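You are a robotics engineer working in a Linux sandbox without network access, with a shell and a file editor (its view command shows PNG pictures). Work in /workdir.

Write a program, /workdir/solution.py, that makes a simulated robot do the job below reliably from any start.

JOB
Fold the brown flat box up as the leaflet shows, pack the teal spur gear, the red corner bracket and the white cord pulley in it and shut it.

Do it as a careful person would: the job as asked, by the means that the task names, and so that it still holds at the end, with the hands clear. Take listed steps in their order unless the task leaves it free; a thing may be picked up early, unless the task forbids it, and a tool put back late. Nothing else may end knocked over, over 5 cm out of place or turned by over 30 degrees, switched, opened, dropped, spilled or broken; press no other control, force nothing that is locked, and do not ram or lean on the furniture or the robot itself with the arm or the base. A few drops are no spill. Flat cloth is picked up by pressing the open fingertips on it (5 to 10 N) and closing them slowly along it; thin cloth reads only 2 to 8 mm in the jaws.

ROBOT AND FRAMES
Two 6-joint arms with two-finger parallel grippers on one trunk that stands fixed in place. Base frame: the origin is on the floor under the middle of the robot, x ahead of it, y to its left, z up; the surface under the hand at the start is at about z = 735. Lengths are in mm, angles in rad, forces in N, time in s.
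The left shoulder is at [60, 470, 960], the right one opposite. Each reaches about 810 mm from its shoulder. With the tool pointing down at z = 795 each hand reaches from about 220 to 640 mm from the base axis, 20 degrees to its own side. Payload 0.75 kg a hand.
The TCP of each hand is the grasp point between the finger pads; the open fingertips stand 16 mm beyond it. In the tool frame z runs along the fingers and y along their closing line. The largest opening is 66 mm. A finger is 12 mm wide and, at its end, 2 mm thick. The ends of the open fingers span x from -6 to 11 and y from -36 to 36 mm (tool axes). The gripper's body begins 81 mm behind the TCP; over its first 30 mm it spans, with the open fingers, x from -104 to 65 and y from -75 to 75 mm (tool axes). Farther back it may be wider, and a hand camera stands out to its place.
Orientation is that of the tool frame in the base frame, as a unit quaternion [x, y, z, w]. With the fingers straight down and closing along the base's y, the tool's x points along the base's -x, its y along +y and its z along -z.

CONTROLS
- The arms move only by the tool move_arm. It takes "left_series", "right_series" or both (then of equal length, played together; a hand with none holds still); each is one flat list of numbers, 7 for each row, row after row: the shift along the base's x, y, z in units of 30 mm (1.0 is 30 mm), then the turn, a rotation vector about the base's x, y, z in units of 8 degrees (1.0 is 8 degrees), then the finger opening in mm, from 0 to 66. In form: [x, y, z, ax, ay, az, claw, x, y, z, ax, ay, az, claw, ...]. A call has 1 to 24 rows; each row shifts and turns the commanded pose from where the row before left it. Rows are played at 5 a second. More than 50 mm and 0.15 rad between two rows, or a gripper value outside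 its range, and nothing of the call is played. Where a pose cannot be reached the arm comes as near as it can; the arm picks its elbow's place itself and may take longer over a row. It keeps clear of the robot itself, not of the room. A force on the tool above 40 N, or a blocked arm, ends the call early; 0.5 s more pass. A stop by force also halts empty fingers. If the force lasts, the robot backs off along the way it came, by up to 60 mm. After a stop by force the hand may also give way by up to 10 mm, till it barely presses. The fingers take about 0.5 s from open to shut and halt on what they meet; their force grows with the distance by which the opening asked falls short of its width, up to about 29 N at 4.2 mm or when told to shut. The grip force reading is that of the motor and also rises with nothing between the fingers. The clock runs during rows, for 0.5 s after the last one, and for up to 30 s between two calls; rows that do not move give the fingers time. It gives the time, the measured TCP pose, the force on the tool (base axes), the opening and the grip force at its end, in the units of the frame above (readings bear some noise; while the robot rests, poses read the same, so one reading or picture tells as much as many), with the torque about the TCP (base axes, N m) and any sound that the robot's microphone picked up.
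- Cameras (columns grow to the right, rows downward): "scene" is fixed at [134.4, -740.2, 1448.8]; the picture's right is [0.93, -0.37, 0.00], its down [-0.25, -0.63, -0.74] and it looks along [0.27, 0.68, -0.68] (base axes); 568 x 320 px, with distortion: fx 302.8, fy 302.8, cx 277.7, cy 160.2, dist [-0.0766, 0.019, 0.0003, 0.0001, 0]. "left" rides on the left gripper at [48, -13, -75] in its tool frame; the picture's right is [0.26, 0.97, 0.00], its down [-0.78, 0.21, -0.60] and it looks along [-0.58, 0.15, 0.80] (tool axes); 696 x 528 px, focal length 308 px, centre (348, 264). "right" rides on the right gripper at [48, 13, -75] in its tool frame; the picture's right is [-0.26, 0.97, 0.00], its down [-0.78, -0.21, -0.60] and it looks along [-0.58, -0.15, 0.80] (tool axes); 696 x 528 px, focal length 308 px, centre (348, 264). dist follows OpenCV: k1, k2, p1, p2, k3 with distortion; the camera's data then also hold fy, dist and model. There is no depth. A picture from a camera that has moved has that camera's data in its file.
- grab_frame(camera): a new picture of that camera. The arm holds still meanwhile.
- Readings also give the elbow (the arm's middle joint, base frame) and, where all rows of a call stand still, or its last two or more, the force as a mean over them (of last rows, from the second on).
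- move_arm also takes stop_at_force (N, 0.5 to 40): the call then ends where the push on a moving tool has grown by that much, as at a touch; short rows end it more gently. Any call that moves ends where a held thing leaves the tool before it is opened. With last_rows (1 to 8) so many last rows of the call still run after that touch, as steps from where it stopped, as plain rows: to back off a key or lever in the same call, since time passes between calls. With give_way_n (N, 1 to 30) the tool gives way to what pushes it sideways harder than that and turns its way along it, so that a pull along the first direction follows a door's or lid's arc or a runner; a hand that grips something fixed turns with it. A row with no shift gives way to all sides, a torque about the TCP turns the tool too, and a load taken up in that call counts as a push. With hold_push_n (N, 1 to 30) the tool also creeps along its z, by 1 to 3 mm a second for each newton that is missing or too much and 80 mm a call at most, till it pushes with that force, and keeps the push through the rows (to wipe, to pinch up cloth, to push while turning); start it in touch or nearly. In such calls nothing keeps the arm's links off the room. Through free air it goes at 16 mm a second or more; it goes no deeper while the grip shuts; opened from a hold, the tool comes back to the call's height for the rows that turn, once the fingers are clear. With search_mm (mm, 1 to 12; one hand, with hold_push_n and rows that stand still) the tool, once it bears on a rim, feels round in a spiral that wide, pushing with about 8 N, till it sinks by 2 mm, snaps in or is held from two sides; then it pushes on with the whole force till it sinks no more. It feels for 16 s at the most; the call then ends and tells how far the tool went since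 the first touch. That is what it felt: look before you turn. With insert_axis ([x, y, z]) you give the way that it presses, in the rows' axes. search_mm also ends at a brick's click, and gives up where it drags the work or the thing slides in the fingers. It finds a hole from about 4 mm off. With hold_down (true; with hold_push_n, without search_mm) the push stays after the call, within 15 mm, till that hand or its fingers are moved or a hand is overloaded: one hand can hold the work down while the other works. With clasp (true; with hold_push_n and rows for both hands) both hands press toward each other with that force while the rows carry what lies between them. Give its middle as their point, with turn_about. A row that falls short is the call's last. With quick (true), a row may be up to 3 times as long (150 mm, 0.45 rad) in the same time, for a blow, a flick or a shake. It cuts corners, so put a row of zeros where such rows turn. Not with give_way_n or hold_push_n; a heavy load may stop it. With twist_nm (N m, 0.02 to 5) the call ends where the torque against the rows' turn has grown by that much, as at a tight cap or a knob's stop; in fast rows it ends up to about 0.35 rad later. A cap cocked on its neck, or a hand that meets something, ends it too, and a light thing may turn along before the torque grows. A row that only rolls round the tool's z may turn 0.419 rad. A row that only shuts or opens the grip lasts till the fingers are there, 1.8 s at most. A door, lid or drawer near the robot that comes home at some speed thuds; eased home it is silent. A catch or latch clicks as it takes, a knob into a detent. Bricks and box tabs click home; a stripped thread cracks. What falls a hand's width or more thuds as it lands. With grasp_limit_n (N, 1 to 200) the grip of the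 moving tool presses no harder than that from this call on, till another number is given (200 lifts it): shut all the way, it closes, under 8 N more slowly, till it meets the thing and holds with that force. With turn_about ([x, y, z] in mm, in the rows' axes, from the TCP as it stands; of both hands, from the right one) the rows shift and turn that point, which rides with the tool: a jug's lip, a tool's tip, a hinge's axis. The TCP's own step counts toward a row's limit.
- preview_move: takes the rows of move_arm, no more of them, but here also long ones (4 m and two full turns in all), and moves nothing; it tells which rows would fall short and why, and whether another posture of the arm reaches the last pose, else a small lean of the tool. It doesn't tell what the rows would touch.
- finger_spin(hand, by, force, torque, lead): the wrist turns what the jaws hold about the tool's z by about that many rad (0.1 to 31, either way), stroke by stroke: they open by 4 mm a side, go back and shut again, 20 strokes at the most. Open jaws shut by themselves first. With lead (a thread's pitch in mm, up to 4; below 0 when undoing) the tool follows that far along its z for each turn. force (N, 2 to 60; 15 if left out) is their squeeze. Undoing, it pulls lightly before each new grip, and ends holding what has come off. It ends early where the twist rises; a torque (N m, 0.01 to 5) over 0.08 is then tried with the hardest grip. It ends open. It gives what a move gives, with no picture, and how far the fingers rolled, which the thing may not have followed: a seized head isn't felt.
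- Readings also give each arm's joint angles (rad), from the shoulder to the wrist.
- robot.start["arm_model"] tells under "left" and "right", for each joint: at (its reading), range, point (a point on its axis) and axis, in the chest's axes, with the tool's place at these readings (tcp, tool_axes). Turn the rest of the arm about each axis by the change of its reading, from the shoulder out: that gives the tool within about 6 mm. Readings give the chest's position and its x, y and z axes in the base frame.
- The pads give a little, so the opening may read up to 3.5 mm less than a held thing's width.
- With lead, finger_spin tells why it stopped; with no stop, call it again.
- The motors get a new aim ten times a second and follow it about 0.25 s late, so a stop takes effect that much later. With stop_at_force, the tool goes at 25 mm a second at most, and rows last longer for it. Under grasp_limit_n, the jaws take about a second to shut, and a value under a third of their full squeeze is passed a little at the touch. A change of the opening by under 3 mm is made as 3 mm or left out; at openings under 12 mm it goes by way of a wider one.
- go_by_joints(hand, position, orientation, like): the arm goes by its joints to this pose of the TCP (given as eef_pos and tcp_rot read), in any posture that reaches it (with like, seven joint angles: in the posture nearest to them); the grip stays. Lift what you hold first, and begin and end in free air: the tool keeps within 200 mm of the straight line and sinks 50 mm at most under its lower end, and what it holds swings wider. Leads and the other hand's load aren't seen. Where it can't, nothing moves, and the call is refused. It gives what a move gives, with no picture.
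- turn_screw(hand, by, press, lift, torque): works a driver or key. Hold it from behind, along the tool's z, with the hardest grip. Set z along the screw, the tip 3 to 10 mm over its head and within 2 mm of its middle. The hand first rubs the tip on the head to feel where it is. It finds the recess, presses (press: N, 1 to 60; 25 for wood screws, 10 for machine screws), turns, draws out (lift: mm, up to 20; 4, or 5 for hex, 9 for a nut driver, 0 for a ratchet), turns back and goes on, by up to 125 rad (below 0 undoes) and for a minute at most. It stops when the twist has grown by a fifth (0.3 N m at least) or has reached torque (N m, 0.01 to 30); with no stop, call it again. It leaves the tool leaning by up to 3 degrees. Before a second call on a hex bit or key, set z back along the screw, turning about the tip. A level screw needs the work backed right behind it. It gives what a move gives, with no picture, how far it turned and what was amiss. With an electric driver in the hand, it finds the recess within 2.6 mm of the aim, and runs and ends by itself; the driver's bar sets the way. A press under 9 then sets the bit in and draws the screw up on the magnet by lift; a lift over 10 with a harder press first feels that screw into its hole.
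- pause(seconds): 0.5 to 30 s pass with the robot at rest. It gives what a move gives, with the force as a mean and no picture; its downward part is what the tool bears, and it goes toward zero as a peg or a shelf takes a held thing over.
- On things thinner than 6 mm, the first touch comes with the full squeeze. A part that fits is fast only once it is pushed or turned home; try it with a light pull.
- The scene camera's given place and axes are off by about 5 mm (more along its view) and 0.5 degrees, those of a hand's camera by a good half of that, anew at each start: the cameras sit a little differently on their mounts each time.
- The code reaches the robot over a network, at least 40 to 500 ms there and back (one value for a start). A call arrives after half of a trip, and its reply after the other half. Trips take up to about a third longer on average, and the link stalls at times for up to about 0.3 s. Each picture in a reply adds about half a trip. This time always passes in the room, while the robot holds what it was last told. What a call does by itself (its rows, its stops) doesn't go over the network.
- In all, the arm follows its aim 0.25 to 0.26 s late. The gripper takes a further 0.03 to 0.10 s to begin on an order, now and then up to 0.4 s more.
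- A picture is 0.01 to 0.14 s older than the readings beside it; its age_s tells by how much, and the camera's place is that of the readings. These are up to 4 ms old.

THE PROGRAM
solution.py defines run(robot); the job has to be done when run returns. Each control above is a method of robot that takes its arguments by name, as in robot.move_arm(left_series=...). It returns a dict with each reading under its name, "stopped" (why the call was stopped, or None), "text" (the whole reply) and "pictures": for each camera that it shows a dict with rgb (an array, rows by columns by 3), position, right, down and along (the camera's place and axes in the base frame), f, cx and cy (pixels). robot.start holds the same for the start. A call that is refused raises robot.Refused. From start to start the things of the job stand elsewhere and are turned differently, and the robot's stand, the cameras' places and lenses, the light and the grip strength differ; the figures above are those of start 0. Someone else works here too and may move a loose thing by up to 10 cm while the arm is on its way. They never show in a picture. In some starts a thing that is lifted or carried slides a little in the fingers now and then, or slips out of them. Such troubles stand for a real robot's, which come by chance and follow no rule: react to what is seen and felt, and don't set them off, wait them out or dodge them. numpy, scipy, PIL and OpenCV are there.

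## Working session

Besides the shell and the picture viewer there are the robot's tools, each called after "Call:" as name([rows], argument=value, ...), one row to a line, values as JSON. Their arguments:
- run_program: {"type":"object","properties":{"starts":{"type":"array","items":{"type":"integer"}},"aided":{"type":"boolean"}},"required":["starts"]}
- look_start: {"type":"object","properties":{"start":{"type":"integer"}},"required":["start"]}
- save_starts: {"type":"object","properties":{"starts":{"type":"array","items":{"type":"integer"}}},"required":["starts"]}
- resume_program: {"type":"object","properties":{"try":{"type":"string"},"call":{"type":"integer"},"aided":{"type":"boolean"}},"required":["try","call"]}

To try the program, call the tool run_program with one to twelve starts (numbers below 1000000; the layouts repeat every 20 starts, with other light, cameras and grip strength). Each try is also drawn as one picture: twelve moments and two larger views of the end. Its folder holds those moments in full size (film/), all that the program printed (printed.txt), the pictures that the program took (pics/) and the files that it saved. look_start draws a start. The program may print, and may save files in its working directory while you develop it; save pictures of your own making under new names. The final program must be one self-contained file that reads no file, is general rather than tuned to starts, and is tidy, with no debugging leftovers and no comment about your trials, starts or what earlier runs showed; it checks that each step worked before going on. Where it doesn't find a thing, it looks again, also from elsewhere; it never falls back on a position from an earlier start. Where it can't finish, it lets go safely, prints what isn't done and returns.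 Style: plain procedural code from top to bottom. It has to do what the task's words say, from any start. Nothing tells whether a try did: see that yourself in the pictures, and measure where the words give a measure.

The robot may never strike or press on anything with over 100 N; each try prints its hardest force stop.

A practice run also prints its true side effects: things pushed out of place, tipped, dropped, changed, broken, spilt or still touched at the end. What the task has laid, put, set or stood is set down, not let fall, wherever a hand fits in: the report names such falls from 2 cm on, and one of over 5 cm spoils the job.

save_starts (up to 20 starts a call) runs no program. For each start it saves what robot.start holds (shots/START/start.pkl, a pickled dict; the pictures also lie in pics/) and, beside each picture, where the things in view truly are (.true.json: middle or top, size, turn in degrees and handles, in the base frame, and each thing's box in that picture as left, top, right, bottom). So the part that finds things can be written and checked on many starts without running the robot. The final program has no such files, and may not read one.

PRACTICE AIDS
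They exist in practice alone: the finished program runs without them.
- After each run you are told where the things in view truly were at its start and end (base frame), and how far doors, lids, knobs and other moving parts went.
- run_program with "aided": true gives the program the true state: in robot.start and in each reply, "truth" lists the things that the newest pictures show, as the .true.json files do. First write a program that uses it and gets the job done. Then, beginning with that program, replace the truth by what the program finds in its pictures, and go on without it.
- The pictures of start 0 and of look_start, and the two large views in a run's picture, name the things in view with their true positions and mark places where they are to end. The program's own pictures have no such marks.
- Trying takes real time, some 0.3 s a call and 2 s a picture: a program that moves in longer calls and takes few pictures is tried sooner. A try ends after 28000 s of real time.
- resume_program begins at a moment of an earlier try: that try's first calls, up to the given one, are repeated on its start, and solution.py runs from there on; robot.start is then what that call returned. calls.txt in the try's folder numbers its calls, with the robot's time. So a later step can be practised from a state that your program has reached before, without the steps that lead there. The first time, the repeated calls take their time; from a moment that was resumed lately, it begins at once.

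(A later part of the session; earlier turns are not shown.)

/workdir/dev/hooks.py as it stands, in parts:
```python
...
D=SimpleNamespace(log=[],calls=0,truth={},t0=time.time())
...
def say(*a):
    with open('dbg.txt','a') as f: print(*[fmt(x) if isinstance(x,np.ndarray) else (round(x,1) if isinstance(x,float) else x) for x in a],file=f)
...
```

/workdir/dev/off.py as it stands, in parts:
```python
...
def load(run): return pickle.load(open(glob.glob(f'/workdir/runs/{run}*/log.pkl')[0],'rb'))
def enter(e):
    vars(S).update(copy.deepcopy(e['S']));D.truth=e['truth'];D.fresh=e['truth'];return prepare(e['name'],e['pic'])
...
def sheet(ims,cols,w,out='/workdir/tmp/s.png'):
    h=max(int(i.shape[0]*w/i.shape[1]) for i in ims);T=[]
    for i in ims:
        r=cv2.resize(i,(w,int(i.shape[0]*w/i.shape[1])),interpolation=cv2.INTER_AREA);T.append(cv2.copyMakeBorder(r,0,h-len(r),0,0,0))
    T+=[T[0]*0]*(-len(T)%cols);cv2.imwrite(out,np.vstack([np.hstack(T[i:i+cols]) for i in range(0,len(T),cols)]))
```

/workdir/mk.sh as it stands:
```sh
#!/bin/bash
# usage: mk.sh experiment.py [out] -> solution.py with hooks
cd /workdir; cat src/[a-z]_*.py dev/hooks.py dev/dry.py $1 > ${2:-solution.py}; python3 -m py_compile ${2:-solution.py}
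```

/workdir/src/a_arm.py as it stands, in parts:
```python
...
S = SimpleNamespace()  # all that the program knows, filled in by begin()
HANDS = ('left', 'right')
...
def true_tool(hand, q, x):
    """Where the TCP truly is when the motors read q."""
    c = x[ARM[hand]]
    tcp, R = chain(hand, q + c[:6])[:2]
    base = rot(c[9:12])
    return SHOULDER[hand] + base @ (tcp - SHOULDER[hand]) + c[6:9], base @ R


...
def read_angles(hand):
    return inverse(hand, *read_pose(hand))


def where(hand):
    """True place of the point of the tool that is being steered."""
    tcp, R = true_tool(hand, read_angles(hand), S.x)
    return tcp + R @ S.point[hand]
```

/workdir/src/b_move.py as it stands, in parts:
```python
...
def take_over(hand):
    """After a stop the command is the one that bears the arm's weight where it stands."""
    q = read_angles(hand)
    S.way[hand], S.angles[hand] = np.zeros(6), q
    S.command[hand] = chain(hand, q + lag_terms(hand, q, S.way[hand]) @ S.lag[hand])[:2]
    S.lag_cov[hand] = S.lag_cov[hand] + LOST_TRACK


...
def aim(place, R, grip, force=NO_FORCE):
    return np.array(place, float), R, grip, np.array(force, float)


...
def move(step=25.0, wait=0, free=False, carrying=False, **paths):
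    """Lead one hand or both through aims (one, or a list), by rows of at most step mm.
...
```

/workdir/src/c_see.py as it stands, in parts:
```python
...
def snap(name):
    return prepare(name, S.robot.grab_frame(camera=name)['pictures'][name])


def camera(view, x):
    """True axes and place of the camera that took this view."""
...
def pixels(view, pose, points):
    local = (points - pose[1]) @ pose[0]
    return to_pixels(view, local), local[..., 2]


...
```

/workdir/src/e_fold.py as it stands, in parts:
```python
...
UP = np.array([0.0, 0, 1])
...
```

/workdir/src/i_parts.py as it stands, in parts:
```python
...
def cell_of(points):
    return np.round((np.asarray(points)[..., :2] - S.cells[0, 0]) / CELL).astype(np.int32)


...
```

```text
truly, at the start (base frame, mm): brown flat box middle [413.0, -158.0, 736.0], turned 151.0 degrees; teal spur gear middle [469.0, 140.0, 743.0], turned 29.0 degrees; brown flat box inside top [412.0, -160.0, 738.0], turned 151.0 degrees; red corner bracket middle [257.0, 184.0, 743.0], turned 136.0 degrees; white cord pulley middle [305.0, 79.0, 743.0], turned -4.0 degrees; brown flat box back wall middle [357.0, -257.0, 736.0], turned to -0.0 degrees (shut 90.0, open 0.0); brown flat box right side middle [310.0, -100.0, 736.0], turned to 0.0 degrees (shut 90.0, open 0.0); brown flat box left side middle [516.0, -216.0, 736.0], turned to 0.0 degrees (shut 90.0, open 0.0); brown flat box front wall middle [468.0, -59.0, 736.0], turned to -0.0 degrees (shut 90.0, open 0.0); brown flat box left back ear middle [460.0, -314.0, 736.0], turned to 0.0 degrees (shut 90.0, open 0.0); brown flat box right front ear middle [365.0, -2.0, 736.0], turned to -0.0 degrees (shut 90.0, open 0.0); brown flat box wall top middle [483.0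, -33.0, 736.0], turned to -0.0 degrees (shut 90.0, open 0.0); brown flat box lid middle [304.0, -351.0, 736.0], turned to 0.0 degrees (shut 90.0, open 0.0); brown flat box left front ear middle [571.0, -118.0, 736.0], turned to -0.0 degrees (shut 90.0, open 0.0); brown flat box inner wall middle [497.0, -8.0, 736.0], turned to -0.0 degrees (shut 90.0, open 0.0); brown flat box left lid wing middle [396.0, -407.0, 736.0], turned to 0.0 degrees (shut 90.0, open 0.0)
truly, at the end (base frame, mm): brown flat box middle [413.0, -158.0, 736.0], turned 151.0 degrees; teal spur gear middle [469.0, 140.0, 743.0], turned 29.0 degrees; brown flat box inside top [412.0, -160.0, 738.0], turned 151.0 degrees; red corner bracket middle [257.0, 184.0, 743.0], turned 136.0 degrees; brown flat box lid middle [304.0, -351.0, 736.0], turned to 0.0 degrees (shut 90.0, open 0.0); brown flat box right lid wing middle [208.0, -301.0, 736.0], turned to 0.0 degrees (shut 90.0, open 0.0); brown flat box back wall middle [357.0, -257.0, 736.0], turned to -0.0 degrees (shut 90.0, open 0.0); brown flat box right back ear middle [255.0, -198.0, 736.0], turned to 0.0 degrees (shut 90.0, open 0.0); brown flat box lid flap middle [253.0, -441.0, 736.0], turned to 0.0 degrees (shut 90.0, open 0.0); brown flat box left lid wing middle [396.0, -407.0, 736.0], turned to 0.0 degrees (shut 90.0, open 0.0); brown flat box left back ear middle [460.0, -314.0, 736.0], turned to 0.0 degrees (shut 90.0, open 0.0); brown flat box right side middle [310.0, -100.0, 736.0], turned to 0.0 degrees (shut 90.0, open 0.0); brown flat box left side middle [516.0, -216.0, 736.0], turned to 0.0 degrees (shut 90.0, open 0.0); brown flat box front wall middle [468.0, -59.0, 736.0], turned to -0.0 degrees (shut 90.0, open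 0.0); brown flat box right front ear middle [365.0, -2.0, 736.0], turned to -0.0 degrees (shut 90.0, open 0.0); brown flat box wall top middle [483.0, -33.0, 736.0], turned to -0.0 degrees (shut 90.0, open 0.0)
truly, parts that move: brown flat box back wall turns from 90 (shut) to 0 (open) degrees: -0 at the start, -0 to -0 on the way, -0 at the end; brown flat box right side turns from 90 (shut) to 0 (open) degrees: 0 at the start, 0 to 0 on the way, 0 at the end; brown flat box left side turns from 90 (shut) to 0 (open) degrees: 0 at the start, 0 to 0 on the way, 0 at the end; brown flat box front wall turns from 90 (shut) to 0 (open) degrees: -0 at the start, -0 to -0 on the way, -0 at the end; brown flat box left back ear turns from 90 (shut) to 0 (open) degrees: 0 at the start, 0 to 0 on the way, 0 at the end; brown flat box right front ear turns from 90 (shut) to 0 (open) degrees: -0 at the start, -0 to -0 on the way, -0 at the end; brown flat box wall top turns from 90 (shut) to 0 (open) degrees: -0 at the start, -0 to -0 on the way, -0 at the end; brown flat box lid turns from 90 (shut) to 0 (open) degrees: 0 at the start, 0 to 0 on the way, 0 at the end

start 18: the program ran to its end; ended at 1222 s after 509 calls; force stops 0; side effects: none; picture: runs/052_start18/film.png
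truly, at the start (base frame, mm): brown flat box middle [432.0, -192.0, 736.0], turned 152.0 degrees; teal spur gear middle [441.0, 99.0, 743.0], turned -152.0 degrees; brown flat box inside top [431.0, -194.0, 738.0], turned 152.0 degrees; red corner bracket middle [297.0, -15.0, 743.0], turned -85.0 degrees; white cord pulley middle [309.0, 160.0, 743.0], turned 149.0 degrees; brown flat box right side middle [328.0, -136.0, 736.0], turned to 0.0 degrees (shut 90.0, open 0.0); brown flat box back wall middle [379.0, -292.0, 736.0], turned to -0.0 degrees (shut 90.0, open 0.0); brown flat box right back ear middle [275.0, -235.0, 736.0], turned to 0.0 degrees (shut 90.0, open 0.0); brown flat box right front ear middle [382.0, -37.0, 736.0], turned to -0.0 degrees (shut 90.0, open 0.0); brown flat box front wall middle [486.0, -92.0, 736.0], turned to -0.0 degrees (shut 90.0, open 0.0); brown flat box left side middle [536.0, -248.0, 736.0], turned to -0.0 degrees (shut 90.0, open 0.0); brown flat box left back ear middle [483.0, -347.0, 736.0], turned to 0.0 degrees (shut 90.0, open 0.0); brown flat box wall top middle [500.0, -66.0, 736.0], turned to -0.0 degrees (shut 90.0, open 0.0); brown flat box lid middle [327.0, -387.0, 736.0], turned to 0.0 degrees (shut 90.0, open 0.0); brown flat box right lid wing middle [231.0, -339.0, 736.0], turned to 0.0 degrees (shut 90.0, open 0.0); brown flat box inner wall middle [514.0, -40.0, 736.0], turned to -0.0 degrees (shut 90.0, open 0.0)
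truly, at the end (base frame, mm): brown flat box wall top middle [371.0, 81.0, 790.0], turned to 90.2 degrees (shut 90.0, open 0.0); brown flat box right back ear middle [307.0, -85.0, 763.0], turned to 89.5 degrees (shut 90.0, open 0.0); brown flat box back wall middle [369.0, -90.0, 763.0], turned to 87.7 degrees (shut 90.0, open 0.0); brown flat box front wall middle [371.0, 85.0, 763.0], turned to 89.5 degrees (shut 90.0, open 0.0); brown flat box inner wall middle [371.0, 77.0, 763.0], turned to 89.0 degrees (shut 90.0, open 0.0); brown flat box lid flap middle [371.0, 73.0, 763.0], turned to 86.0 degrees (shut 90.0, open 0.0); brown flat box lid middle [370.0, -9.0, 787.0], turned to 93.8 degrees (shut 90.0, open 0.0); brown flat box right lid wing middle [286.0, -6.0, 767.0], turned to 97.5 degrees (shut 90.0, open 0.0); brown flat box right side middle [278.0, -1.0, 763.0], turned to 89.5 degrees (shut 90.0, open 0.0); brown flat box left lid wing middle [455.0, -7.0, 767.0], turned to 96.7 degrees (shut 90.0, open 0.0); brown flat box left side middle [462.0, -3.0, 763.0], turned to 89.5 degrees (shut 90.0, open 0.0)
truly, parts that move: brown flat box right side turns from 90 (shut) to 0 (open) degrees: 0 at the start, 0 to 146.4 on the way, 89.5 at the end; brown flat box back wall turns from 90 (shut) to 0 (open) degrees: -0 at the start, -0.6 to 90.5 on the way, 87.7 at the end; brown flat box right back ear turns from 90 (shut) to 0 (open) degrees: 0 at the start, -27.9 to 146.3 on the way, 89.5 at the end; brown flat box right front ear turns from 90 (shut) to 0 (open) degrees: -0 at the start, -27.9 to 146.9 on the way, 89.6 at the end; brown flat box front wall turns from 90 (shut) to 0 (open) degrees: -0 at the start, -0 to 90.6 on the way, 89.5 at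 the end; brown flat box left side turns from 90 (shut) to 0 (open) degrees: -0 at the start, -0 to 148.4 on the way, 89.5 at the end; brown flat box left back ear turns from 90 (shut) to 0 (open) degrees: 0 at the start, -33.9 to 147.5 on the way, 89.5 at the end; brown flat box wall top turns from 90 (shut) to 0 (open) degrees: -0 at the start, -0.1 to 90.3 on the way, 90.2 at the end

start 19: the program ran to its end; ended at 1205 s after 500 calls; force stops 0; side effects: none; picture: runs/052_start19/film.png
truly, at the start (base frame, mm): brown flat box middle [406.0, -127.0, 736.0], turned 179.0 degrees; teal spur gear middle [422.0, 232.0, 743.0], turned 46.0 degrees; brown flat box inside top [406.0, -129.0, 738.0], turned 179.0 degrees; red corner bracket middle [352.0, 127.0, 743.0], turned 12.0 degrees; white cord pulley middle [448.0, 118.0, 743.0], turned 77.0 degrees; brown flat box right side middle [288.0, -126.0, 736.0], turned to 0.0 degrees (shut 90.0, open 0.0); brown flat box inner wall middle [409.0, 45.0, 736.0], turned to -0.0 degrees (shut 90.0, open 0.0); brown flat box right front ear middle [290.0, -13.0, 736.0], turned to -0.0 degrees (shut 90.0, open 0.0); brown flat box front wall middle [408.0, -14.0, 736.0], turned to -0.0 degrees (shut 90.0, open 0.0); brown flat box wall top middle [409.0, 16.0, 736.0], turned to -0.0 degrees (shut 90.0, open 0.0); brown flat box right back ear middle [287.0, -238.0, 736.0], turned to 0.0 degrees (shut 90.0, open 0.0); brown flat box back wall middle [405.0, -241.0, 736.0], turned to -0.0 degrees (shut 90.0, open 0.0); brown flat box left side middle [525.0, -129.0, 736.0], turned to 0.0 degrees (shut 90.0, open 0.0); brown flat box left front ear middle [526.0, -17.0, 736.0], turned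 to -0.0 degrees (shut 90.0, open 0.0); brown flat box left back ear middle [523.0, -242.0, 736.0], turned to 0.0 degrees (shut 90.0, open 0.0); brown flat box right lid wing middle [296.0, -350.0, 736.0], turned to 0.0 degrees (shut 90.0, open 0.0)
truly, at the end (base frame, mm): brown flat box wall top middle [369.0, 81.0, 790.0], turned to 89.3 degrees (shut 90.0, open 0.0); brown flat box right back ear middle [306.0, -86.0, 763.0], turned to 89.5 degrees (shut 90.0, open 0.0); brown flat box back wall middle [368.0, -90.0, 763.0], turned to 87.7 degrees (shut 90.0, open 0.0); brown flat box front wall middle [369.0, 84.0, 763.0], turned to 89.5 degrees (shut 90.0, open 0.0); brown flat box lid flap middle [369.0, 73.0, 765.0], turned to 86.5 degrees (shut 90.0, open 0.0); brown flat box lid middle [369.0, -10.0, 788.0], turned to 93.3 degrees (shut 90.0, open 0.0); brown flat box right lid wing middle [283.0, -6.0, 767.0], turned to 92.5 degrees (shut 90.0, open 0.0); brown flat box right side middle [277.0, -2.0, 763.0], turned to 89.4 degrees (shut 90.0, open 0.0); brown flat box left lid wing middle [453.0, -7.0, 768.0], turned to 96.2 degrees (shut 90.0, open 0.0); brown flat box left side middle [460.0, -3.0, 763.0], turned to 89.4 degrees (shut 90.0, open 0.0)
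truly, parts that move: brown flat box right side turns from 90 (shut) to 0 (open) degrees: 0 at the start, 0 to 145.9 on the way, 89.4 at the end; brown flat box inner wall turns from 90 (shut) to 0 (open) degrees: -0 at the start, -0 to 122.7 on the way, 90 at the end; brown flat box right front ear turns from 90 (shut) to 0 (open) degrees: -0 at the start, -26.8 to 146.8 on the way, 89.6 at the end; brown flat box front wall turns from 90 (shut) to 0 (open) degrees: -0 at the start, -0.3 to 90.6 on the way, 89.5 at the end; brown flat box wall top turns from 90 (shut) to 0 (open) degrees: -0 at the start, -0.1 to 89.7 on the way, 89.3 at the end; brown flat box right back ear turns from 90 (shut) to 0 (open) degrees: 0 at the start, -26.7 to 146.7 on the way, 89.5 at the end; brown flat box back wall turns from 90 (shut) to 0 (open) degrees: -0 at the start, -2.4 to 90.5 on the way, 87.7 at the end; brown flat box left side turns from 90 (shut) to 0 (open) degrees: 0 at the start, 0 to 148.5 on the way, 89.4 at the end
```

```bash
cd /workdir; grep -H 'TROUBLE\|EXC\|RESULT . False\|look.*False\|scan' runs/052_start*/dbg.txt | cut -c1-230; echo; cut -c1-260 runs/052_start17/dbg.txt
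```

```text
runs/052_start0/dbg.txt:TROUBLE roll_front_wall () the front wall is not between the fingers T[361,-13,2 FS89 NS89 FFE89 FBE87 NFE89 NBE87 FW86 WT14 IW123]
runs/052_start0/dbg.txt:look left False 58 E[368.1,-34.9,-1.7 FS86 NS83 FFE81 FBE86 NFE82 NBE86 FW90 WT90 IW90 BW39 L15 FW93 NW92 FL53] T[369,-34,-2 FS89 NS89 FFE90 FBE87? NFE90 NBE87? FW90 WT84 IW95 BW39? L15 FW98 NW97 FL56]
runs/052_start0/dbg.txt:look left False 38 E[368.1,-34.9,-1.7 FS86 NS83 FFE81 FBE86 NFE82 NBE86 FW90 WT90 IW90 BW39 L15 FW93 NW92 FL53] T[369,-34,-2 FS89? NS89 FFE90 FBE87? NFE90 NBE87 FW90 WT84 IW95 BW39? L15 FW98 NW97 FL56]
runs/052_start12/dbg.txt:  scan 38.0 -> {'back wall': 36, 'lid': 16} 3884.0
runs/052_start14/dbg.txt:  scan 38.0 -> {'back wall': 48, 'lid': 0} 5644.0
runs/052_start16/dbg.txt:  scan 38.0 -> {'back wall': 48, 'lid': 0} 5256.0
runs/052_start17/dbg.txt:#### RESULT 1 False E[416.6,-157.5,-29.2 ] T[413,-158,-29 ]
runs/052_start18/dbg.txt:  scan 38.0 -> {'back wall': 36, 'lid': 16} 1857.0
runs/052_start19/dbg.txt:  scan 38.0 -> {'back wall': 42, 'lid': 8} 4864.0
runs/052_start2/dbg.txt:  scan 38.0 -> {'back wall': 36, 'lid': 16} 1789.0
runs/052_start4/dbg.txt:  scan 88.0 -> {'back wall': 66, 'lid': 0} 36943.0
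runs/052_start4/dbg.txt:  scan 88.0 -> {'back wall': 66, 'lid': 0} 37140.0
runs/052_start4/dbg.txt:  scan 88.0 -> {'back wall': 54, 'lid': 0} 41557.0
runs/052_start7/dbg.txt:  scan 38.0 -> {'back wall': 42, 'lid': 8} 5311.0

#### STEP 0 find the flat box t 0.0 real 0
  lag miss left 2.2,-1.9,5.5 -0.7,-0.5,0.1
#### RESULT 0 True E[416.6,-157.5,-29.2 ] T[413,-158,-29 ]
== checkpoint s0 call 44
#### STEP 1 lay it where both hands reach its sides t 65.4 real 79
edge 210.0
in way ['white cord pulley'] brac 260.7,181.0 35 T[257.0, 184.0, 743.0] | gear 473.1,139.4 0 T[469.0, 140.0, 743.0] | pull 309.0,78.7 1 T[305.0, 79.0, 743.0]
('down', 'white cord pulley', 14) l -214.1,154.0,2.2 e 3.6,0.3,1.8 F5 T[413,-158,-29 ]
('gripped', 40.1) l -212.4,153.8,2.2 e 1.9,0.5,1.8 F3 T[413,-158,-29 ]
spot white cord pulley 505.0,205.0,735.0
('set', 'white cord pulley', True, 40.1) l -98.0,362.6,2.3 e -1.8,-3.0,1.7 F7 T[413,-158,-29 ]
  ! 64 None heard: thud
#### RESULT 1 False E[416.6,-157.5,-29.2 ] T[413,-158,-29 ]
== checkpoint s1 call 96
real 148 calls 96
```

View /workdir/runs/052_start17/film.png

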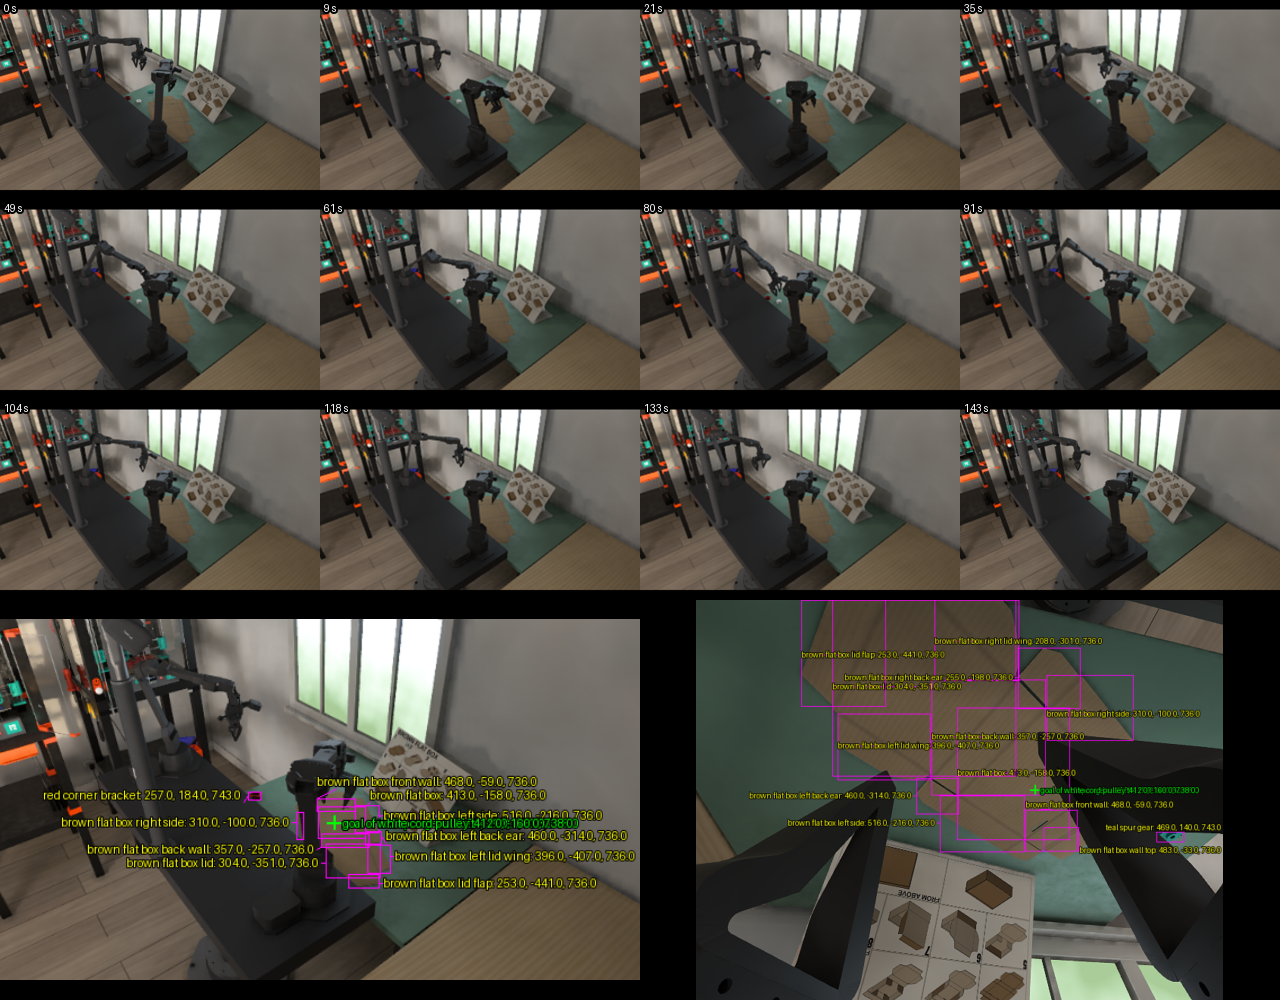

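```bash
cd /workdir && cat dev/off.py && cat src/c_see.py | sed -n 1,330p; ls runs/052_start17/pics | tail -30
```

```text
# offline helpers: exec(open('dev/off.py').read())
import glob,pickle,sys,copy
for f in sorted(glob.glob('/workdir/src/[a-z]_*.py'))+['/workdir/dev/hooks.py']: exec(compile(open(f).read(),f,'exec'))
say=lambda *a:print(*[fmt(x) if isinstance(x,np.ndarray) else x for x in a])
D.verbose=False
def load(run): return pickle.load(open(glob.glob(f'/workdir/runs/{run}*/log.pkl')[0],'rb'))
def enter(e):
    vars(S).update(copy.deepcopy(e['S']));D.truth=e['truth'];D.fresh=e['truth'];return prepare(e['name'],e['pic'])
def draw(v,x=None,col=(255,255,0),im=None,scale=1):
    x=S.x if x is None else x
    if im is None: im=cv2.resize(np.ascontiguousarray(v.rgb.astype(np.uint8)[...,::-1]),None,fx=scale,fy=scale,interpolation=cv2.INTER_CUBIC)
    uv,d=pixels(v,camera(v,x),placed(x,EDGE,EDGE_PANEL))
    for p in uv[d>20]: cv2.circle(im,tuple(np.clip(np.round((p+.5)*scale-.5),-9999,9999).astype(int)),0,col,-1)
    return im
def sheet(ims,cols,w,out='/workdir/tmp/s.png'):
    h=max(int(i.shape[0]*w/i.shape[1]) for i in ims);T=[]
    for i in ims:
        r=cv2.resize(i,(w,int(i.shape[0]*w/i.shape[1])),interpolation=cv2.INTER_AREA);T.append(cv2.copyMakeBorder(r,0,h-len(r),0,0,0))
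    T+=[T[0]*0]*(-len(T)%cols);cv2.imwrite(out,np.vstack([np.hstack(T[i:i+cols]) for i in range(0,len(T),cols)]))
# ---------------------------------------------------------------- the box's panels


def both_halves(half):
    return half + [(-x, y) for x, y in half[::-1]]


def mirrored(outline, mx, my=1):
    return [(mx * x, my * y) for x, y in outline][::mx * my]


SIDE = [(91.5, -84), (144.5, -84), (144.5, 84), (91.5, 84)]
EAR = [(94.7, 83.3), (142.6, 83.3), (142.6, 123.1), (132.6, 143.2), (94.7, 143.2)]
WING = [(86, -296.5), (132, -278.8), (132, -195.5), (122.9, -177.5), (114, -163.8), (104.9, -153.8), (96, -147.9),
        (86, -146)]
# name: parent, direction in which it lies from its crease, the crease's distance, outline on the flat blank
PANELS = {
    'floor': (None, None, 0, both_halves([(91.5, -86.5), (91.5, 86.5)])),
    'far side': ('floor', (1, 0, 0), 91.5, SIDE),
    'near side': ('floor', (-1, 0, 0), 91.5, mirrored(SIDE, -1)),
    'far front ear': ('far side', (0, 1, 0), 83.3, EAR),
    'far back ear': ('far side', (0, -1, 0), 83.3, mirrored(EAR, 1, -1)),
    'near front ear': ('near side', (0, 1, 0), 83.3, mirrored(EAR, -1)),
    'near back ear': ('near side', (0, -1, 0), 83.3, mirrored(EAR, -1, -1)),
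    'front wall': ('floor', (0, 1, 0), 86.5, both_halves([(92.8, 86.5), (92.8, 139.4)])),
    'wall top': ('front wall', (0, 1, 0), 139.4, both_halves([(89, 139.4), (88.7, 146.4)])),
    'inner wall': ('wall top', (0, 1, 0), 146.4, both_halves(
        [(88.7, 146.4), (85.9, 197.4), (68.2, 197.5), (65.7, 200.5), (35.3, 200.5), (32.3, 197.5)])),
    'back wall': ('floor', (0, -1, 0), 86.5, both_halves([(91.5, -139.9), (91.5, -86.5)])),
    'lid': ('back wall', (0, -1, 0), 139.9, both_halves([(87, -303.3), (87, -139.9)])),
    'far wing': ('lid', (1, 0, 0), 86, WING),
    'near wing': ('lid', (-1, 0, 0), 86, mirrored(WING, -1)),
    'flap': ('lid', (0, -1, 0), 303.3, both_halves([(70.5, -347), (82.2, -303.3)])),
}
NAMES = list(PANELS)
INDEX = {name: CREASES.start + i for i, name in enumerate(NAMES[1:])}
HALF_CARD = 1.5


def edge_samples(spacing=4.0):
    """Points along all panels' edges on the flat blank, their outward normals and their panels."""
    points, normals, owners = [], [], []
    for i, name in enumerate(NAMES):
        outline = np.array(PANELS[name][3], float)
        for a, b in zip(outline, np.roll(outline, -1, 0)):
            count, d = int(np.ceil(np.linalg.norm(b - a) / spacing)), unit(b - a)
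            points += [[*(a + (b - a) * (k + 0.5) / count), 0] for k in range(count)]
            normals += [[d[1], -d[0], 0]] * count
            owners += [i] * count
    return np.array(points), np.array(normals), np.array(owners)


EDGE, EDGE_NORMAL, EDGE_PANEL = edge_samples()


def panel_frames(x):
    """For each panel the turn and shift that take the flat blank's mid-plane to the base frame."""
    bx, by, yaw = x[BOX]
    frames = {'floor': (rot_z(yaw), np.array([bx, by, TABLE + HALF_CARD]))}
    for name in NAMES[1:]:
        parent, (dx, dy, _), distance, _ = PANELS[name]
        R, shift = frames[parent]
        fold, pivot = rot([dy * x[INDEX[name]], -dx * x[INDEX[name]], 0]), np.array([dx, dy, 0]) * distance
        frames[name] = (R @ fold, shift + R @ (pivot - fold @ pivot))
    return frames


def placed(x, points, owners):
    frames = list(panel_frames(x).values())
    turns, shifts = np.array([f[0] for f in frames]), np.array([f[1] for f in frames])
    return np.einsum('nij,nj->ni', turns[owners], points) + shifts[owners]


def box_axes():
    return rot_z(S.x[BOX][2])


def at(x, y, z):
    """A point of the box frame in the base frame."""
    return np.array([*S.x[BOX][:2], TABLE]) + box_axes() @ [x, y, z]


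def in_box(point):
    return box_axes().T @ (point - at(0, 0, 0))


def angle(name):
    return S.x[INDEX[name]] / DEG


def doubt(part, spread):
    """Forget what was known about this part of the estimate, down to the given spread."""
    index = np.atleast_1d(np.arange(len(S.x))[part])
    S.P[index, index] += np.square(spread)


def expect(name, degrees, spread):
    S.x[INDEX[name]] = degrees * DEG
    S.P[INDEX[name]] = S.P[:, INDEX[name]] = 0
    doubt(INDEX[name], spread * DEG)


# ---------------------------------------------------------------- cameras


def prepare(name, picture):
    """Add to a picture what the fits need: the camera's mount, and where card, mat and fingers show."""
    u, _, v = np.linalg.svd(np.array([picture['right'], picture['down'], picture['along']], float).T)
    view = SimpleNamespace(name=name, R=u @ v, place=np.array(picture['position'], float),
                           focal=np.array([picture['f'], picture.get('fy', picture['f'])]),
                           centre=np.array([picture['cx'], picture['cy']]), dist=picture.get('dist'))
    view.rgb = cv2.GaussianBlur(np.asarray(picture['rgb'], np.float32), (0, 0), 0.7)
    r, g, b = np.moveaxis(view.rgb + 4, 2, 0)
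    view.free = np.ones(r.shape, np.uint8)
    if name in HANDS:
        view.q = read_angles(name)
        tcp, R = chain(name, view.q)[:2]
        view.R, view.place = R.T @ view.R, R.T @ (view.place - tcp)
        for side in (1, -1):
            finger = [(x, side * (S.reply[name + '_opening'] / 2 + y), z)
                      for z, xs, ys in ((17, (-4, 11), (-2, 4)), (-40, (-26, 22), (-2, 28))) for x in xs for y in ys]
            corners = pixels(view, (view.R, view.place + view_shift(name)), np.array(finger))[0]
            cv2.fillConvexPoly(view.free, cv2.convexHull(corners.astype(np.int32)), 0)
    view.card = ((r > 1.1 * g) & (r < 1.9 * g) & (r > 1.35 * b) & (r > 30) & (view.free > 0)).astype(np.float32)
    view.mat = ((g > 1.15 * r) & (g > 25) & (view.free > 0)).astype(np.float32)
    return view


def view_shift(hand):
    return S.x[ARM[hand]][12:15]


def snap(name):
    return prepare(name, S.robot.grab_frame(camera=name)['pictures'][name])


def camera(view, x):
    """True axes and place of the camera that took this view."""
    if view.name == 'scene':
        return rot(x[SCENE][3:]) @ view.R, view.place + x[SCENE][:3]
    c = x[ARM[view.name]]
    tcp, R = true_tool(view.name, view.q, x)
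    return R @ view.R @ rot(c[15:18]), tcp + R @ (view.place + c[12:15])


def to_pixels(view, local):
    uv = local[..., :2] / np.maximum(local[..., 2:], 10)
    if view.dist is not None:
        r2 = np.minimum(np.sum(uv ** 2, -1, keepdims=True), 2)
        uv = uv * (1 + view.dist[0] * r2 + view.dist[1] * r2 ** 2)
    return view.centre + view.focal * uv


def pixels(view, pose, points):
    local = (points - pose[1]) @ pose[0]
    return to_pixels(view, local), local[..., 2]


def sample(image, uv, order=1):
    return map_coordinates(image, [uv[..., 1], uv[..., 0]], order=order, cval=0)


def from_above(view, image, height, cell):
    """The image laid on a level plane over the table; also the base x and y of its rows and columns."""
    xs, ys = np.arange(60, 820, cell), np.arange(-760, 520, cell)
    grid = np.stack([*np.meshgrid(xs, ys, indexing='ij'), np.full((len(xs), len(ys)), TABLE + height)], -1)
    uv, depth = pixels(view, camera(view, S.x), grid)
    return (sample(image, uv) * (depth > 20)).astype(np.float32), xs, ys


# ---------------------------------------------------------------- finding the box in a view


def find_blank(views):
    """Match the flat blank's shape, at every place and turn, to the card that the views show."""
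    cell, half = 5.0, 80
    layers = [from_above(v, v.card - v.mat, 3, cell) for v in views]
    seen = cv2.copyMakeBorder(np.clip(sum(layer[0] for layer in layers), -1, 1), *[half] * 4, cv2.BORDER_CONSTANT)
    best = (-np.inf,)
    for yaw in np.arange(-180, 180, 3) * DEG:
        shape = np.zeros((2 * half + 1, 2 * half + 1), np.float32)
        for panel in PANELS.values():
            corners = np.array(panel[3]) @ rot_z(yaw)[:2, :2].T / cell + half
            cv2.fillPoly(shape, [np.round(corners[:, ::-1] * 16).astype(np.int32)], 1, shift=4)
        rim = cv2.dilate(shape, np.ones((11, 11))) - shape
        core = cv2.erode(shape, np.ones((11, 11)))
        _, score, _, (col, row) = cv2.minMaxLoc(cv2.matchTemplate(seen, shape - 0.7 * core - rim, cv2.TM_CCORR))
        best = max(best, (score, layers[0][1][row], layers[0][2][col], yaw))
    return best


def silhouette(view, x):
    """The edge samples that stand against the background: flat points, panels, pixels, image normals."""
    pose = camera(view, x)
    up = np.array([0, 0, HALF_CARD])
    middle = placed(x, EDGE, EDGE_PANEL)
    facing = np.sign(np.sum((placed(x, EDGE + up, EDGE_PANEL) - middle) * (pose[1] - middle), 1))
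    points = EDGE + facing[:, None] * up
    uv, depth = pixels(view, pose, placed(x, points, EDGE_PANEL))
    along = pixels(view, pose, placed(x, points + np.cross(up, EDGE_NORMAL), EDGE_PANEL))[0] - uv
    normal = along[:, ::-1] * [-1, 1] * facing[:, None] / (np.linalg.norm(along, axis=1)[:, None] + 1e-9)
    covered = np.zeros(view.card.shape, np.uint8)
    for i in range(len(NAMES)):
        cv2.fillPoly(covered, [np.round(np.clip(uv[EDGE_PANEL == i], -5000, 5000) * 4).astype(np.int32)], 1, shift=2)
    keep = (depth > 30) & (sample(covered, uv + 3 * normal, 0) + sample(covered, uv + 7 * normal, 0) == 0)
    return points[keep], EDGE_PANEL[keep], uv[keep], normal[keep]


def derivative(function, x, index):
    y = function(x)
    columns = []
    for i in index:
        nudged = x.copy()
        nudged[i] += 1e-4
        columns.append((function(nudged) - y) / 1e-4)
    return y, np.array(columns).T


def box_in_camera(view, x):
    R, place = camera(view, x)
    box_R, box_place = panel_frames(x)['floor']
    return R.T @ box_R, R.T @ (box_place - place)


def rough_fit(view, index):
    """Search the whole doubt about box and camera for the pose that best parts card from mat."""
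    R0, t0 = box_in_camera(view, S.x)

    def twist(x):
        R, t = box_in_camera(view, x)
        return np.r_[unrot(R @ R0.T), t - t0]

    J = derivative(twist, S.x, index)[1]
    P = S.P[np.ix_(index, index)]
    prior = J @ P @ J.T + np.diag(np.r_[[1e-6] * 3, [0.1] * 3])
    points, owners, _, normal = silhouette(view, S.x)
    if len(points) < 20:
        return S.x
    pick = np.linspace(0, len(points) - 1, 160).astype(int)
    local, normal = (placed(S.x, points[pick], owners[pick]) - at(0, 0, HALF_CARD)) @ box_axes() @ R0.T, normal[pick]
    random = np.random.default_rng(0)
    mean, cov = np.zeros(6), 1.5 * prior
    for blur in (16, 12, 9, 7, 5, 4, 3, 2, 2):
        card, mat = (cv2.GaussianBlur(m, (0, 0), blur) for m in (view.card, view.mat))
        tries = random.multivariate_normal(mean, cov, 900)
        uv = to_pixels(view, local @ Rotation.from_rotvec(tries[:, :3]).as_matrix().transpose(0, 2, 1)
                       + (t0 + tries[:, 3:])[:, None])
        inner, outer = uv - 1.3 * blur * normal, uv + 1.3 * blur * normal
        score = np.sum(sample(card, inner, 0) * sample(mat, outer, 0), 1)
        score -= 0.3 * np.sum(tries @ np.linalg.inv(prior) * tries, 1)
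        elite = tries[np.argsort(-score)[:40]]
        mean, cov = elite.mean(0), 1.6 * np.cov(elite.T) + 0.02 * cov
    x = S.x.copy()
    x[index] += P @ J.T @ np.linalg.solve(prior, mean)
    return x


def find_edges(view, uv, normal, reach):
    """Along each normal, the strongest step from card to background; also which samples could show one."""
    steps = np.arange(-reach - 3, reach + 3.01, 0.5)
    line = uv[:, None] + normal[:, None] * steps[:, None]
    level = sample(view.rgb[..., 0] - 0.7 * view.rgb[..., 2], line)
    fall = level[:, :-2] - level[:, 2:]
    n, k = np.arange(len(uv)), fall[:, 5:-5].argmax(1) + 5
    before, peak, after = fall[n, k - 1], fall[n, k], fall[n, k + 1]
    offset = steps[k + 1] + 0.25 * (before - after) / np.minimum(before - 2 * peak + after, -1e-6)
    found = uv + normal * offset[:, None]
    clear = sample(view.free, line, 0).min(1) > 0
    good = (clear & (peak >= before) & (peak >= after) & (peak > 0.1 * level[n, k - 4])
            & (sample(view.card, found - 2.5 * normal, 0) > 0)
            & (sample(view.mat, found + 3 * normal, 0) + sample(view.mat, found + 7 * normal, 0) > 0))
    shown = (clear & (sample(view.card + view.mat, uv - 4 * normal, 0) > 0)
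             & (sum(sample(view.mat, uv + far * normal, 0) for far in (7, 20, 40)) > 0))
    return found, good, shown


def fine_fit(view, x, index):
    """Iterated Kalman update by the outline's edges.  Gives estimate, covariance, and the share of edges met."""
    size = len(index)
    information = np.zeros((size + 6, size + 6))
    information[:size, :size] = np.linalg.inv(S.P[np.ix_(index, index)])
    information[size:, size:] = np.diag(np.r_[[0.06 * DEG] * 3, [0.3] * 3] ** -2)
    x = np.r_[x, np.zeros(6)]  # the last six take up this one picture's own pose error
    start, free = np.r_[S.x, np.zeros(6)], np.r_[index, len(S.x) + np.arange(6)]
    for reach in (9, 6, 4, 2.5):
        points, owners, uv, normal = silhouette(view, x)
        found, good, shown = find_edges(view, uv, normal, reach)

        def misses(x):
            R, place = camera(view, x)
            uv = pixels(view, (R @ rot(x[-6:-3]), place + x[-3:]), placed(x, points, owners))[0]
            return np.sum((uv - found) * normal, 1)

        miss, J = derivative(misses, x, free)
        change = np.zeros(size + 6)
        for _ in range(6):
            weight = good / (1 + ((miss + J @ change) / (reach / 4)) ** 2) / 1.0 ** 2
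            H = information + J.T @ (J * weight[:, None])
            change = -np.linalg.solve(H, information @ (x - start)[free] + J.T @ (weight * miss))
        x[free] += change
    hit = good & (abs(miss + J @ change) < 1.5)
    prior, posterior = S.P[np.ix_(index, index)], np.linalg.inv(H)[:size, :size]
    gain = S.P[:, index] @ information[:size, :size]
    return (S.x + gain @ (x - start)[index], S.P - gain @ (prior - posterior) @ gain.T,
            hit.sum() / max(60, (shown | hit).sum()))


def fit(view, least=0.7):
    """Improve the estimate by one view, if that share of the box's outline is found in it.  Gives the share."""
    index = np.r_[SCENE if view.name == 'scene' else ARM[view.name], BOX, CREASES]
    x, P, share = fine_fit(view, rough_fit(view, index), index)
    if share >= least:
        S.x, S.P = x, (P + P.T) / 2
    return share
082_left.json
082_left.png
084_left.json
084_left.png
087_left.json
087_left.png
090_left.json
090_left.png
092_left.json
092_left.png
094_left.json
094_left.png
097_left.json
097_left.png
099_left.json
099_left.png
102_left.json
102_left.png
104_left.json
104_left.png
106_left.json
106_left.png
109_left.json
109_left.png
111_left.json
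111_left.png
113_left.json
113_left.png
116_left.json
116_left.png
```

```bash
cd /workdir && cat > tmp/a.py <<'E'
exec(open('dev/off.py').read())
L=load('052_start17');print(len(L))
ims=[]
for e in L[21:25]+L[27:31]:
    v=enter(e);im=v.rgb.astype(np.uint8)[...,::-1].copy()
    m=cv2.morphologyEx(v.mat.astype(np.uint8),cv2.MORPH_GRADIENT,np.ones((3,3)))>0
    im[m]=(0,255,255)
    uv,d=pixels(v,camera(v,S.x),np.array([[505,205,735.]]));cv2.circle(im,tuple(uv[0].astype(int)),6,(0,0,255),2)
    ims.append(im)
e=L[26];enter(e)
M=np.dstack([S.mat*200,S.mat*200+S.card*55,S.card*200]).astype(np.uint8)
c=cell_of([505,205]);M[c[0],c[1]]=(0,0,255)
M=cv2.resize(M[::-1,::-1][:, :190],None,fx=4,fy=4,interpolation=cv2.INTER_NEAREST)
sheet(ims[:4]+[M,ims[5]],3,560)
E
python3 tmp/a.py
```

```text
43
```

View /workdir/tmp/s.png

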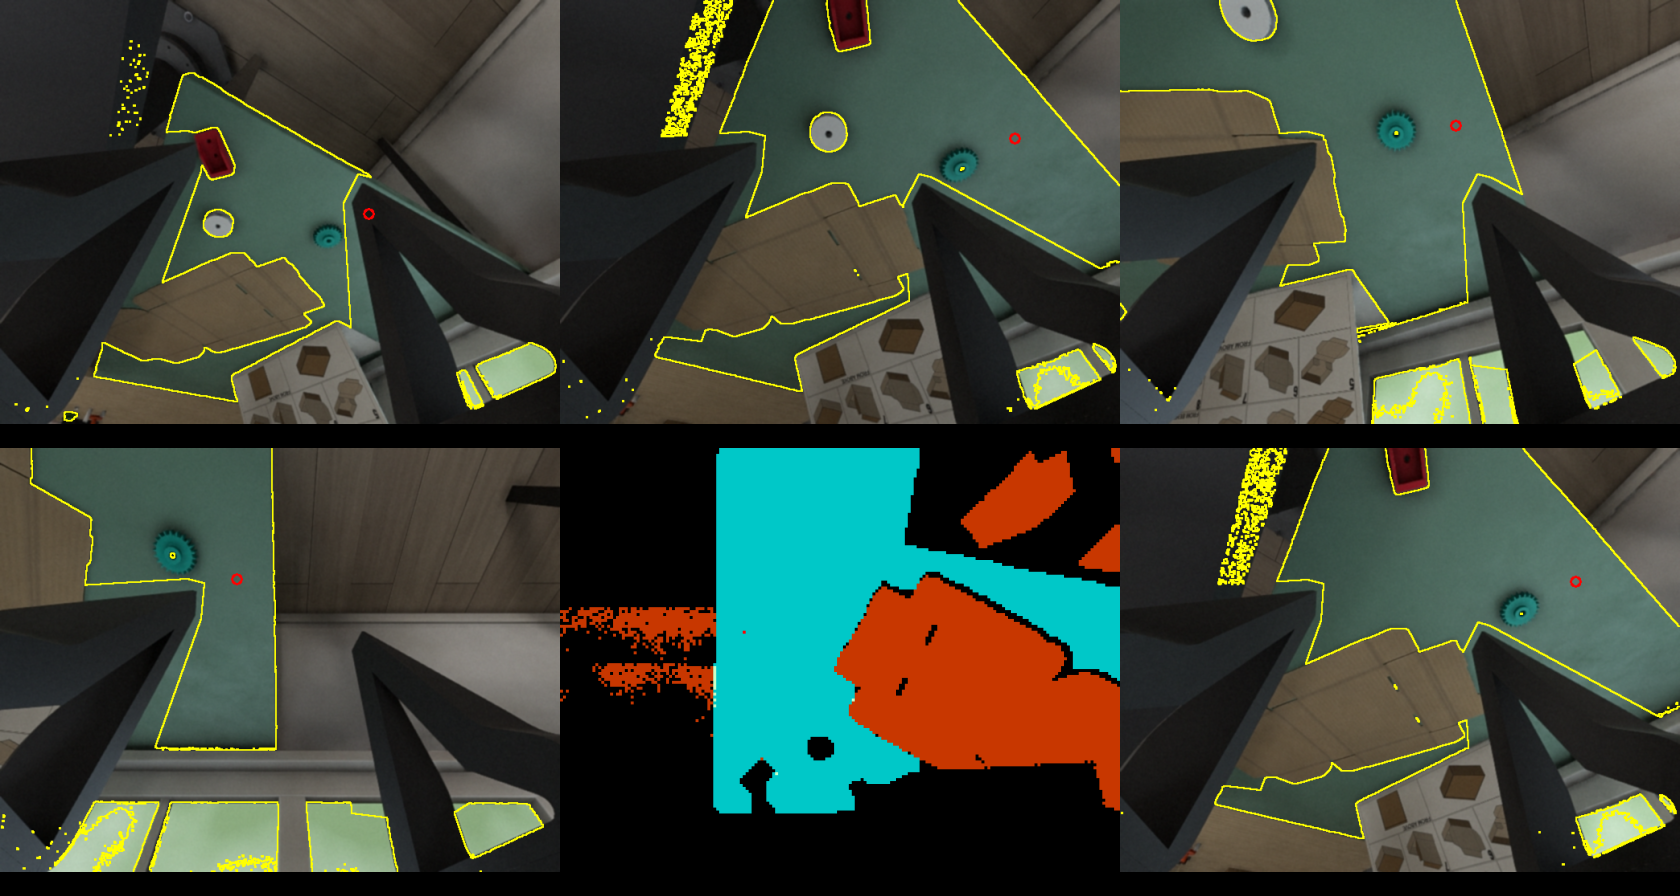

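```bash
cd /workdir && sed -n 52,70p runs/052_start17/calls.txt | cut -c1-200; ls runs/052_start17 runs/052_start17/film; cat > tmp/a.py <<'E'
exec(open('dev/off.py').read())
L=load('052_start17')
ims=[]
for i,e in enumerate(L[25:29]):
    v=enter(e);im=v.rgb.astype(np.uint8)[...,::-1].copy();ims.append(im);print(e['call'],e['truth'].get('white cord pulley'))
import glob
ims+=[cv2.imread(f) for f in sorted(glob.glob('runs/052_start17/film/*'))[6:8]]
sheet(ims,3,560)
E
python3 tmp/a.py
```

```text
52 76.1 s grab_frame
53 79.9 s move_arm
54 80.0 s grab_frame
55 81.1 s move_arm
56 81.2 s grab_frame
57 83.1 s move_arm
58 85.7 s move_arm
59 86.7 s move_arm
60 89.8 s move_arm
61 91.3 s move_arm
62 93.6 s move_arm
63 95.4 s move_arm
64 99.2 s move_arm
65 99.3 s grab_frame
66 102.0 s move_arm
67 102.1 s grab_frame
68 104.4 s move_arm
69 104.5 s grab_frame
70 106.8 s move_arm
runs/052_start17:
calls.txt
cp_s0.pkl
cp_s1.pkl
dbg.txt
film
film.png
log.pkl
pics
printed.txt
solution.py

runs/052_start17/film:
00_0s.png
01_9s.png
02_21s.png
03_35s.png
04_49s.png
05_61s.png
06_80s.png
07_91s.png
08_104s.png
09_118s.png
10_133s.png
11_143s.png
54 {'name': 'white cord pulley', 'centre': [305.0, 79.0, 743.0], 'size': [42.0, 42.0, 16.0], 'yaw': -4.0, 'tilt': 0, 'foot_top_z': [735.0, 751.0]}
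56 {'name': 'white cord pulley', 'centre': [305.0, 79.0, 743.0], 'size': [42.0, 42.0, 16.0], 'yaw': -4.0, 'tilt': 0, 'foot_top_z': [735.0, 751.0]}
65 {'name': 'white cord pulley', 'centre': [497.0, 58.0, 8.0], 'size': [42.0, 42.0, 16.0], 'yaw': -3.0, 'tilt': 0, 'foot_top_z': [0.0, 16.0]}
67 {'name': 'white cord pulley', 'centre': [497.0, 58.0, 8.0], 'size': [42.0, 42.0, 16.0], 'yaw': -3.0, 'tilt': 0, 'foot_top_z': [0.0, 16.0]}
```

View /workdir/tmp/s.png

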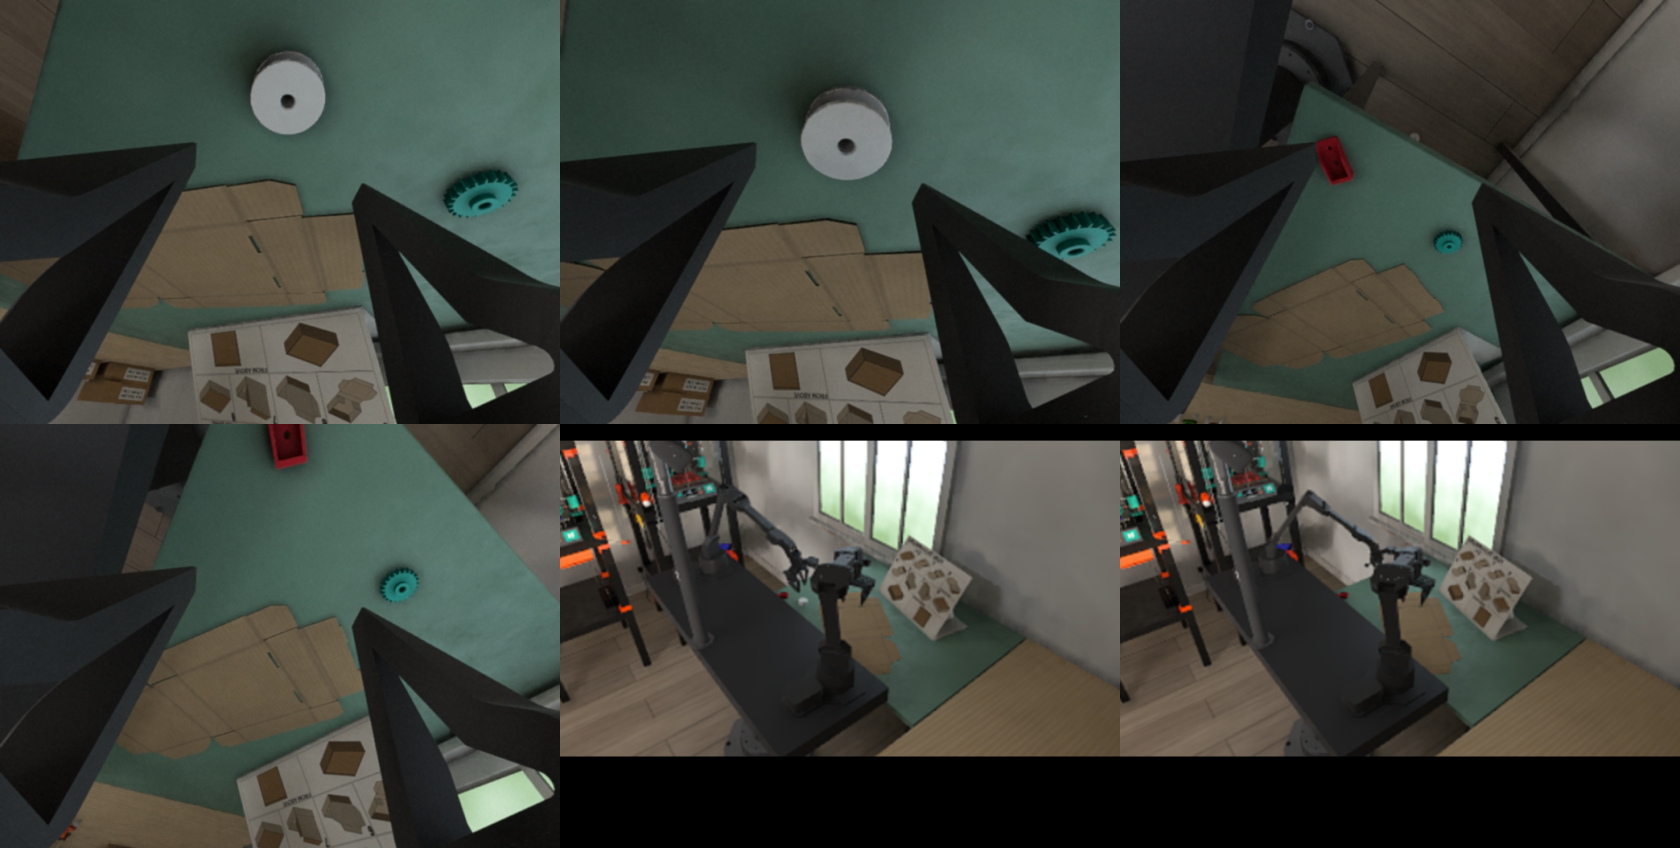

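```bash
cd /workdir && cat > dev/x14.py <<'E'
def main(robot):
    e=pickle.load(open('/workdir/runs/052_start17/log.pkl','rb'))[26]
    vars(S).update(e['S']);S.robot=robot;S.reply=robot.start
    for h in HANDS:
        take_over(h);S.aim[h]=aim(where(h),true_tool(h,read_angles(h),S.x)[1],S.reply[h+'_opening'])
    def tell(t):
        snap('left');p=D.truth['white cord pulley'];say(t,where('left'),S.reply['left_opening'],p['centre'],p['tilt'],'white cord pulley' in D.fresh)
    tell('opened')
    place,R,g,_=S.aim['left']
    for z in (4,8,12,20,35,80):
        move(step=15,left=aim(place+z*UP,R,51));tell(z)
E
./mk.sh dev/x14.py
```

```text
(no output)
```

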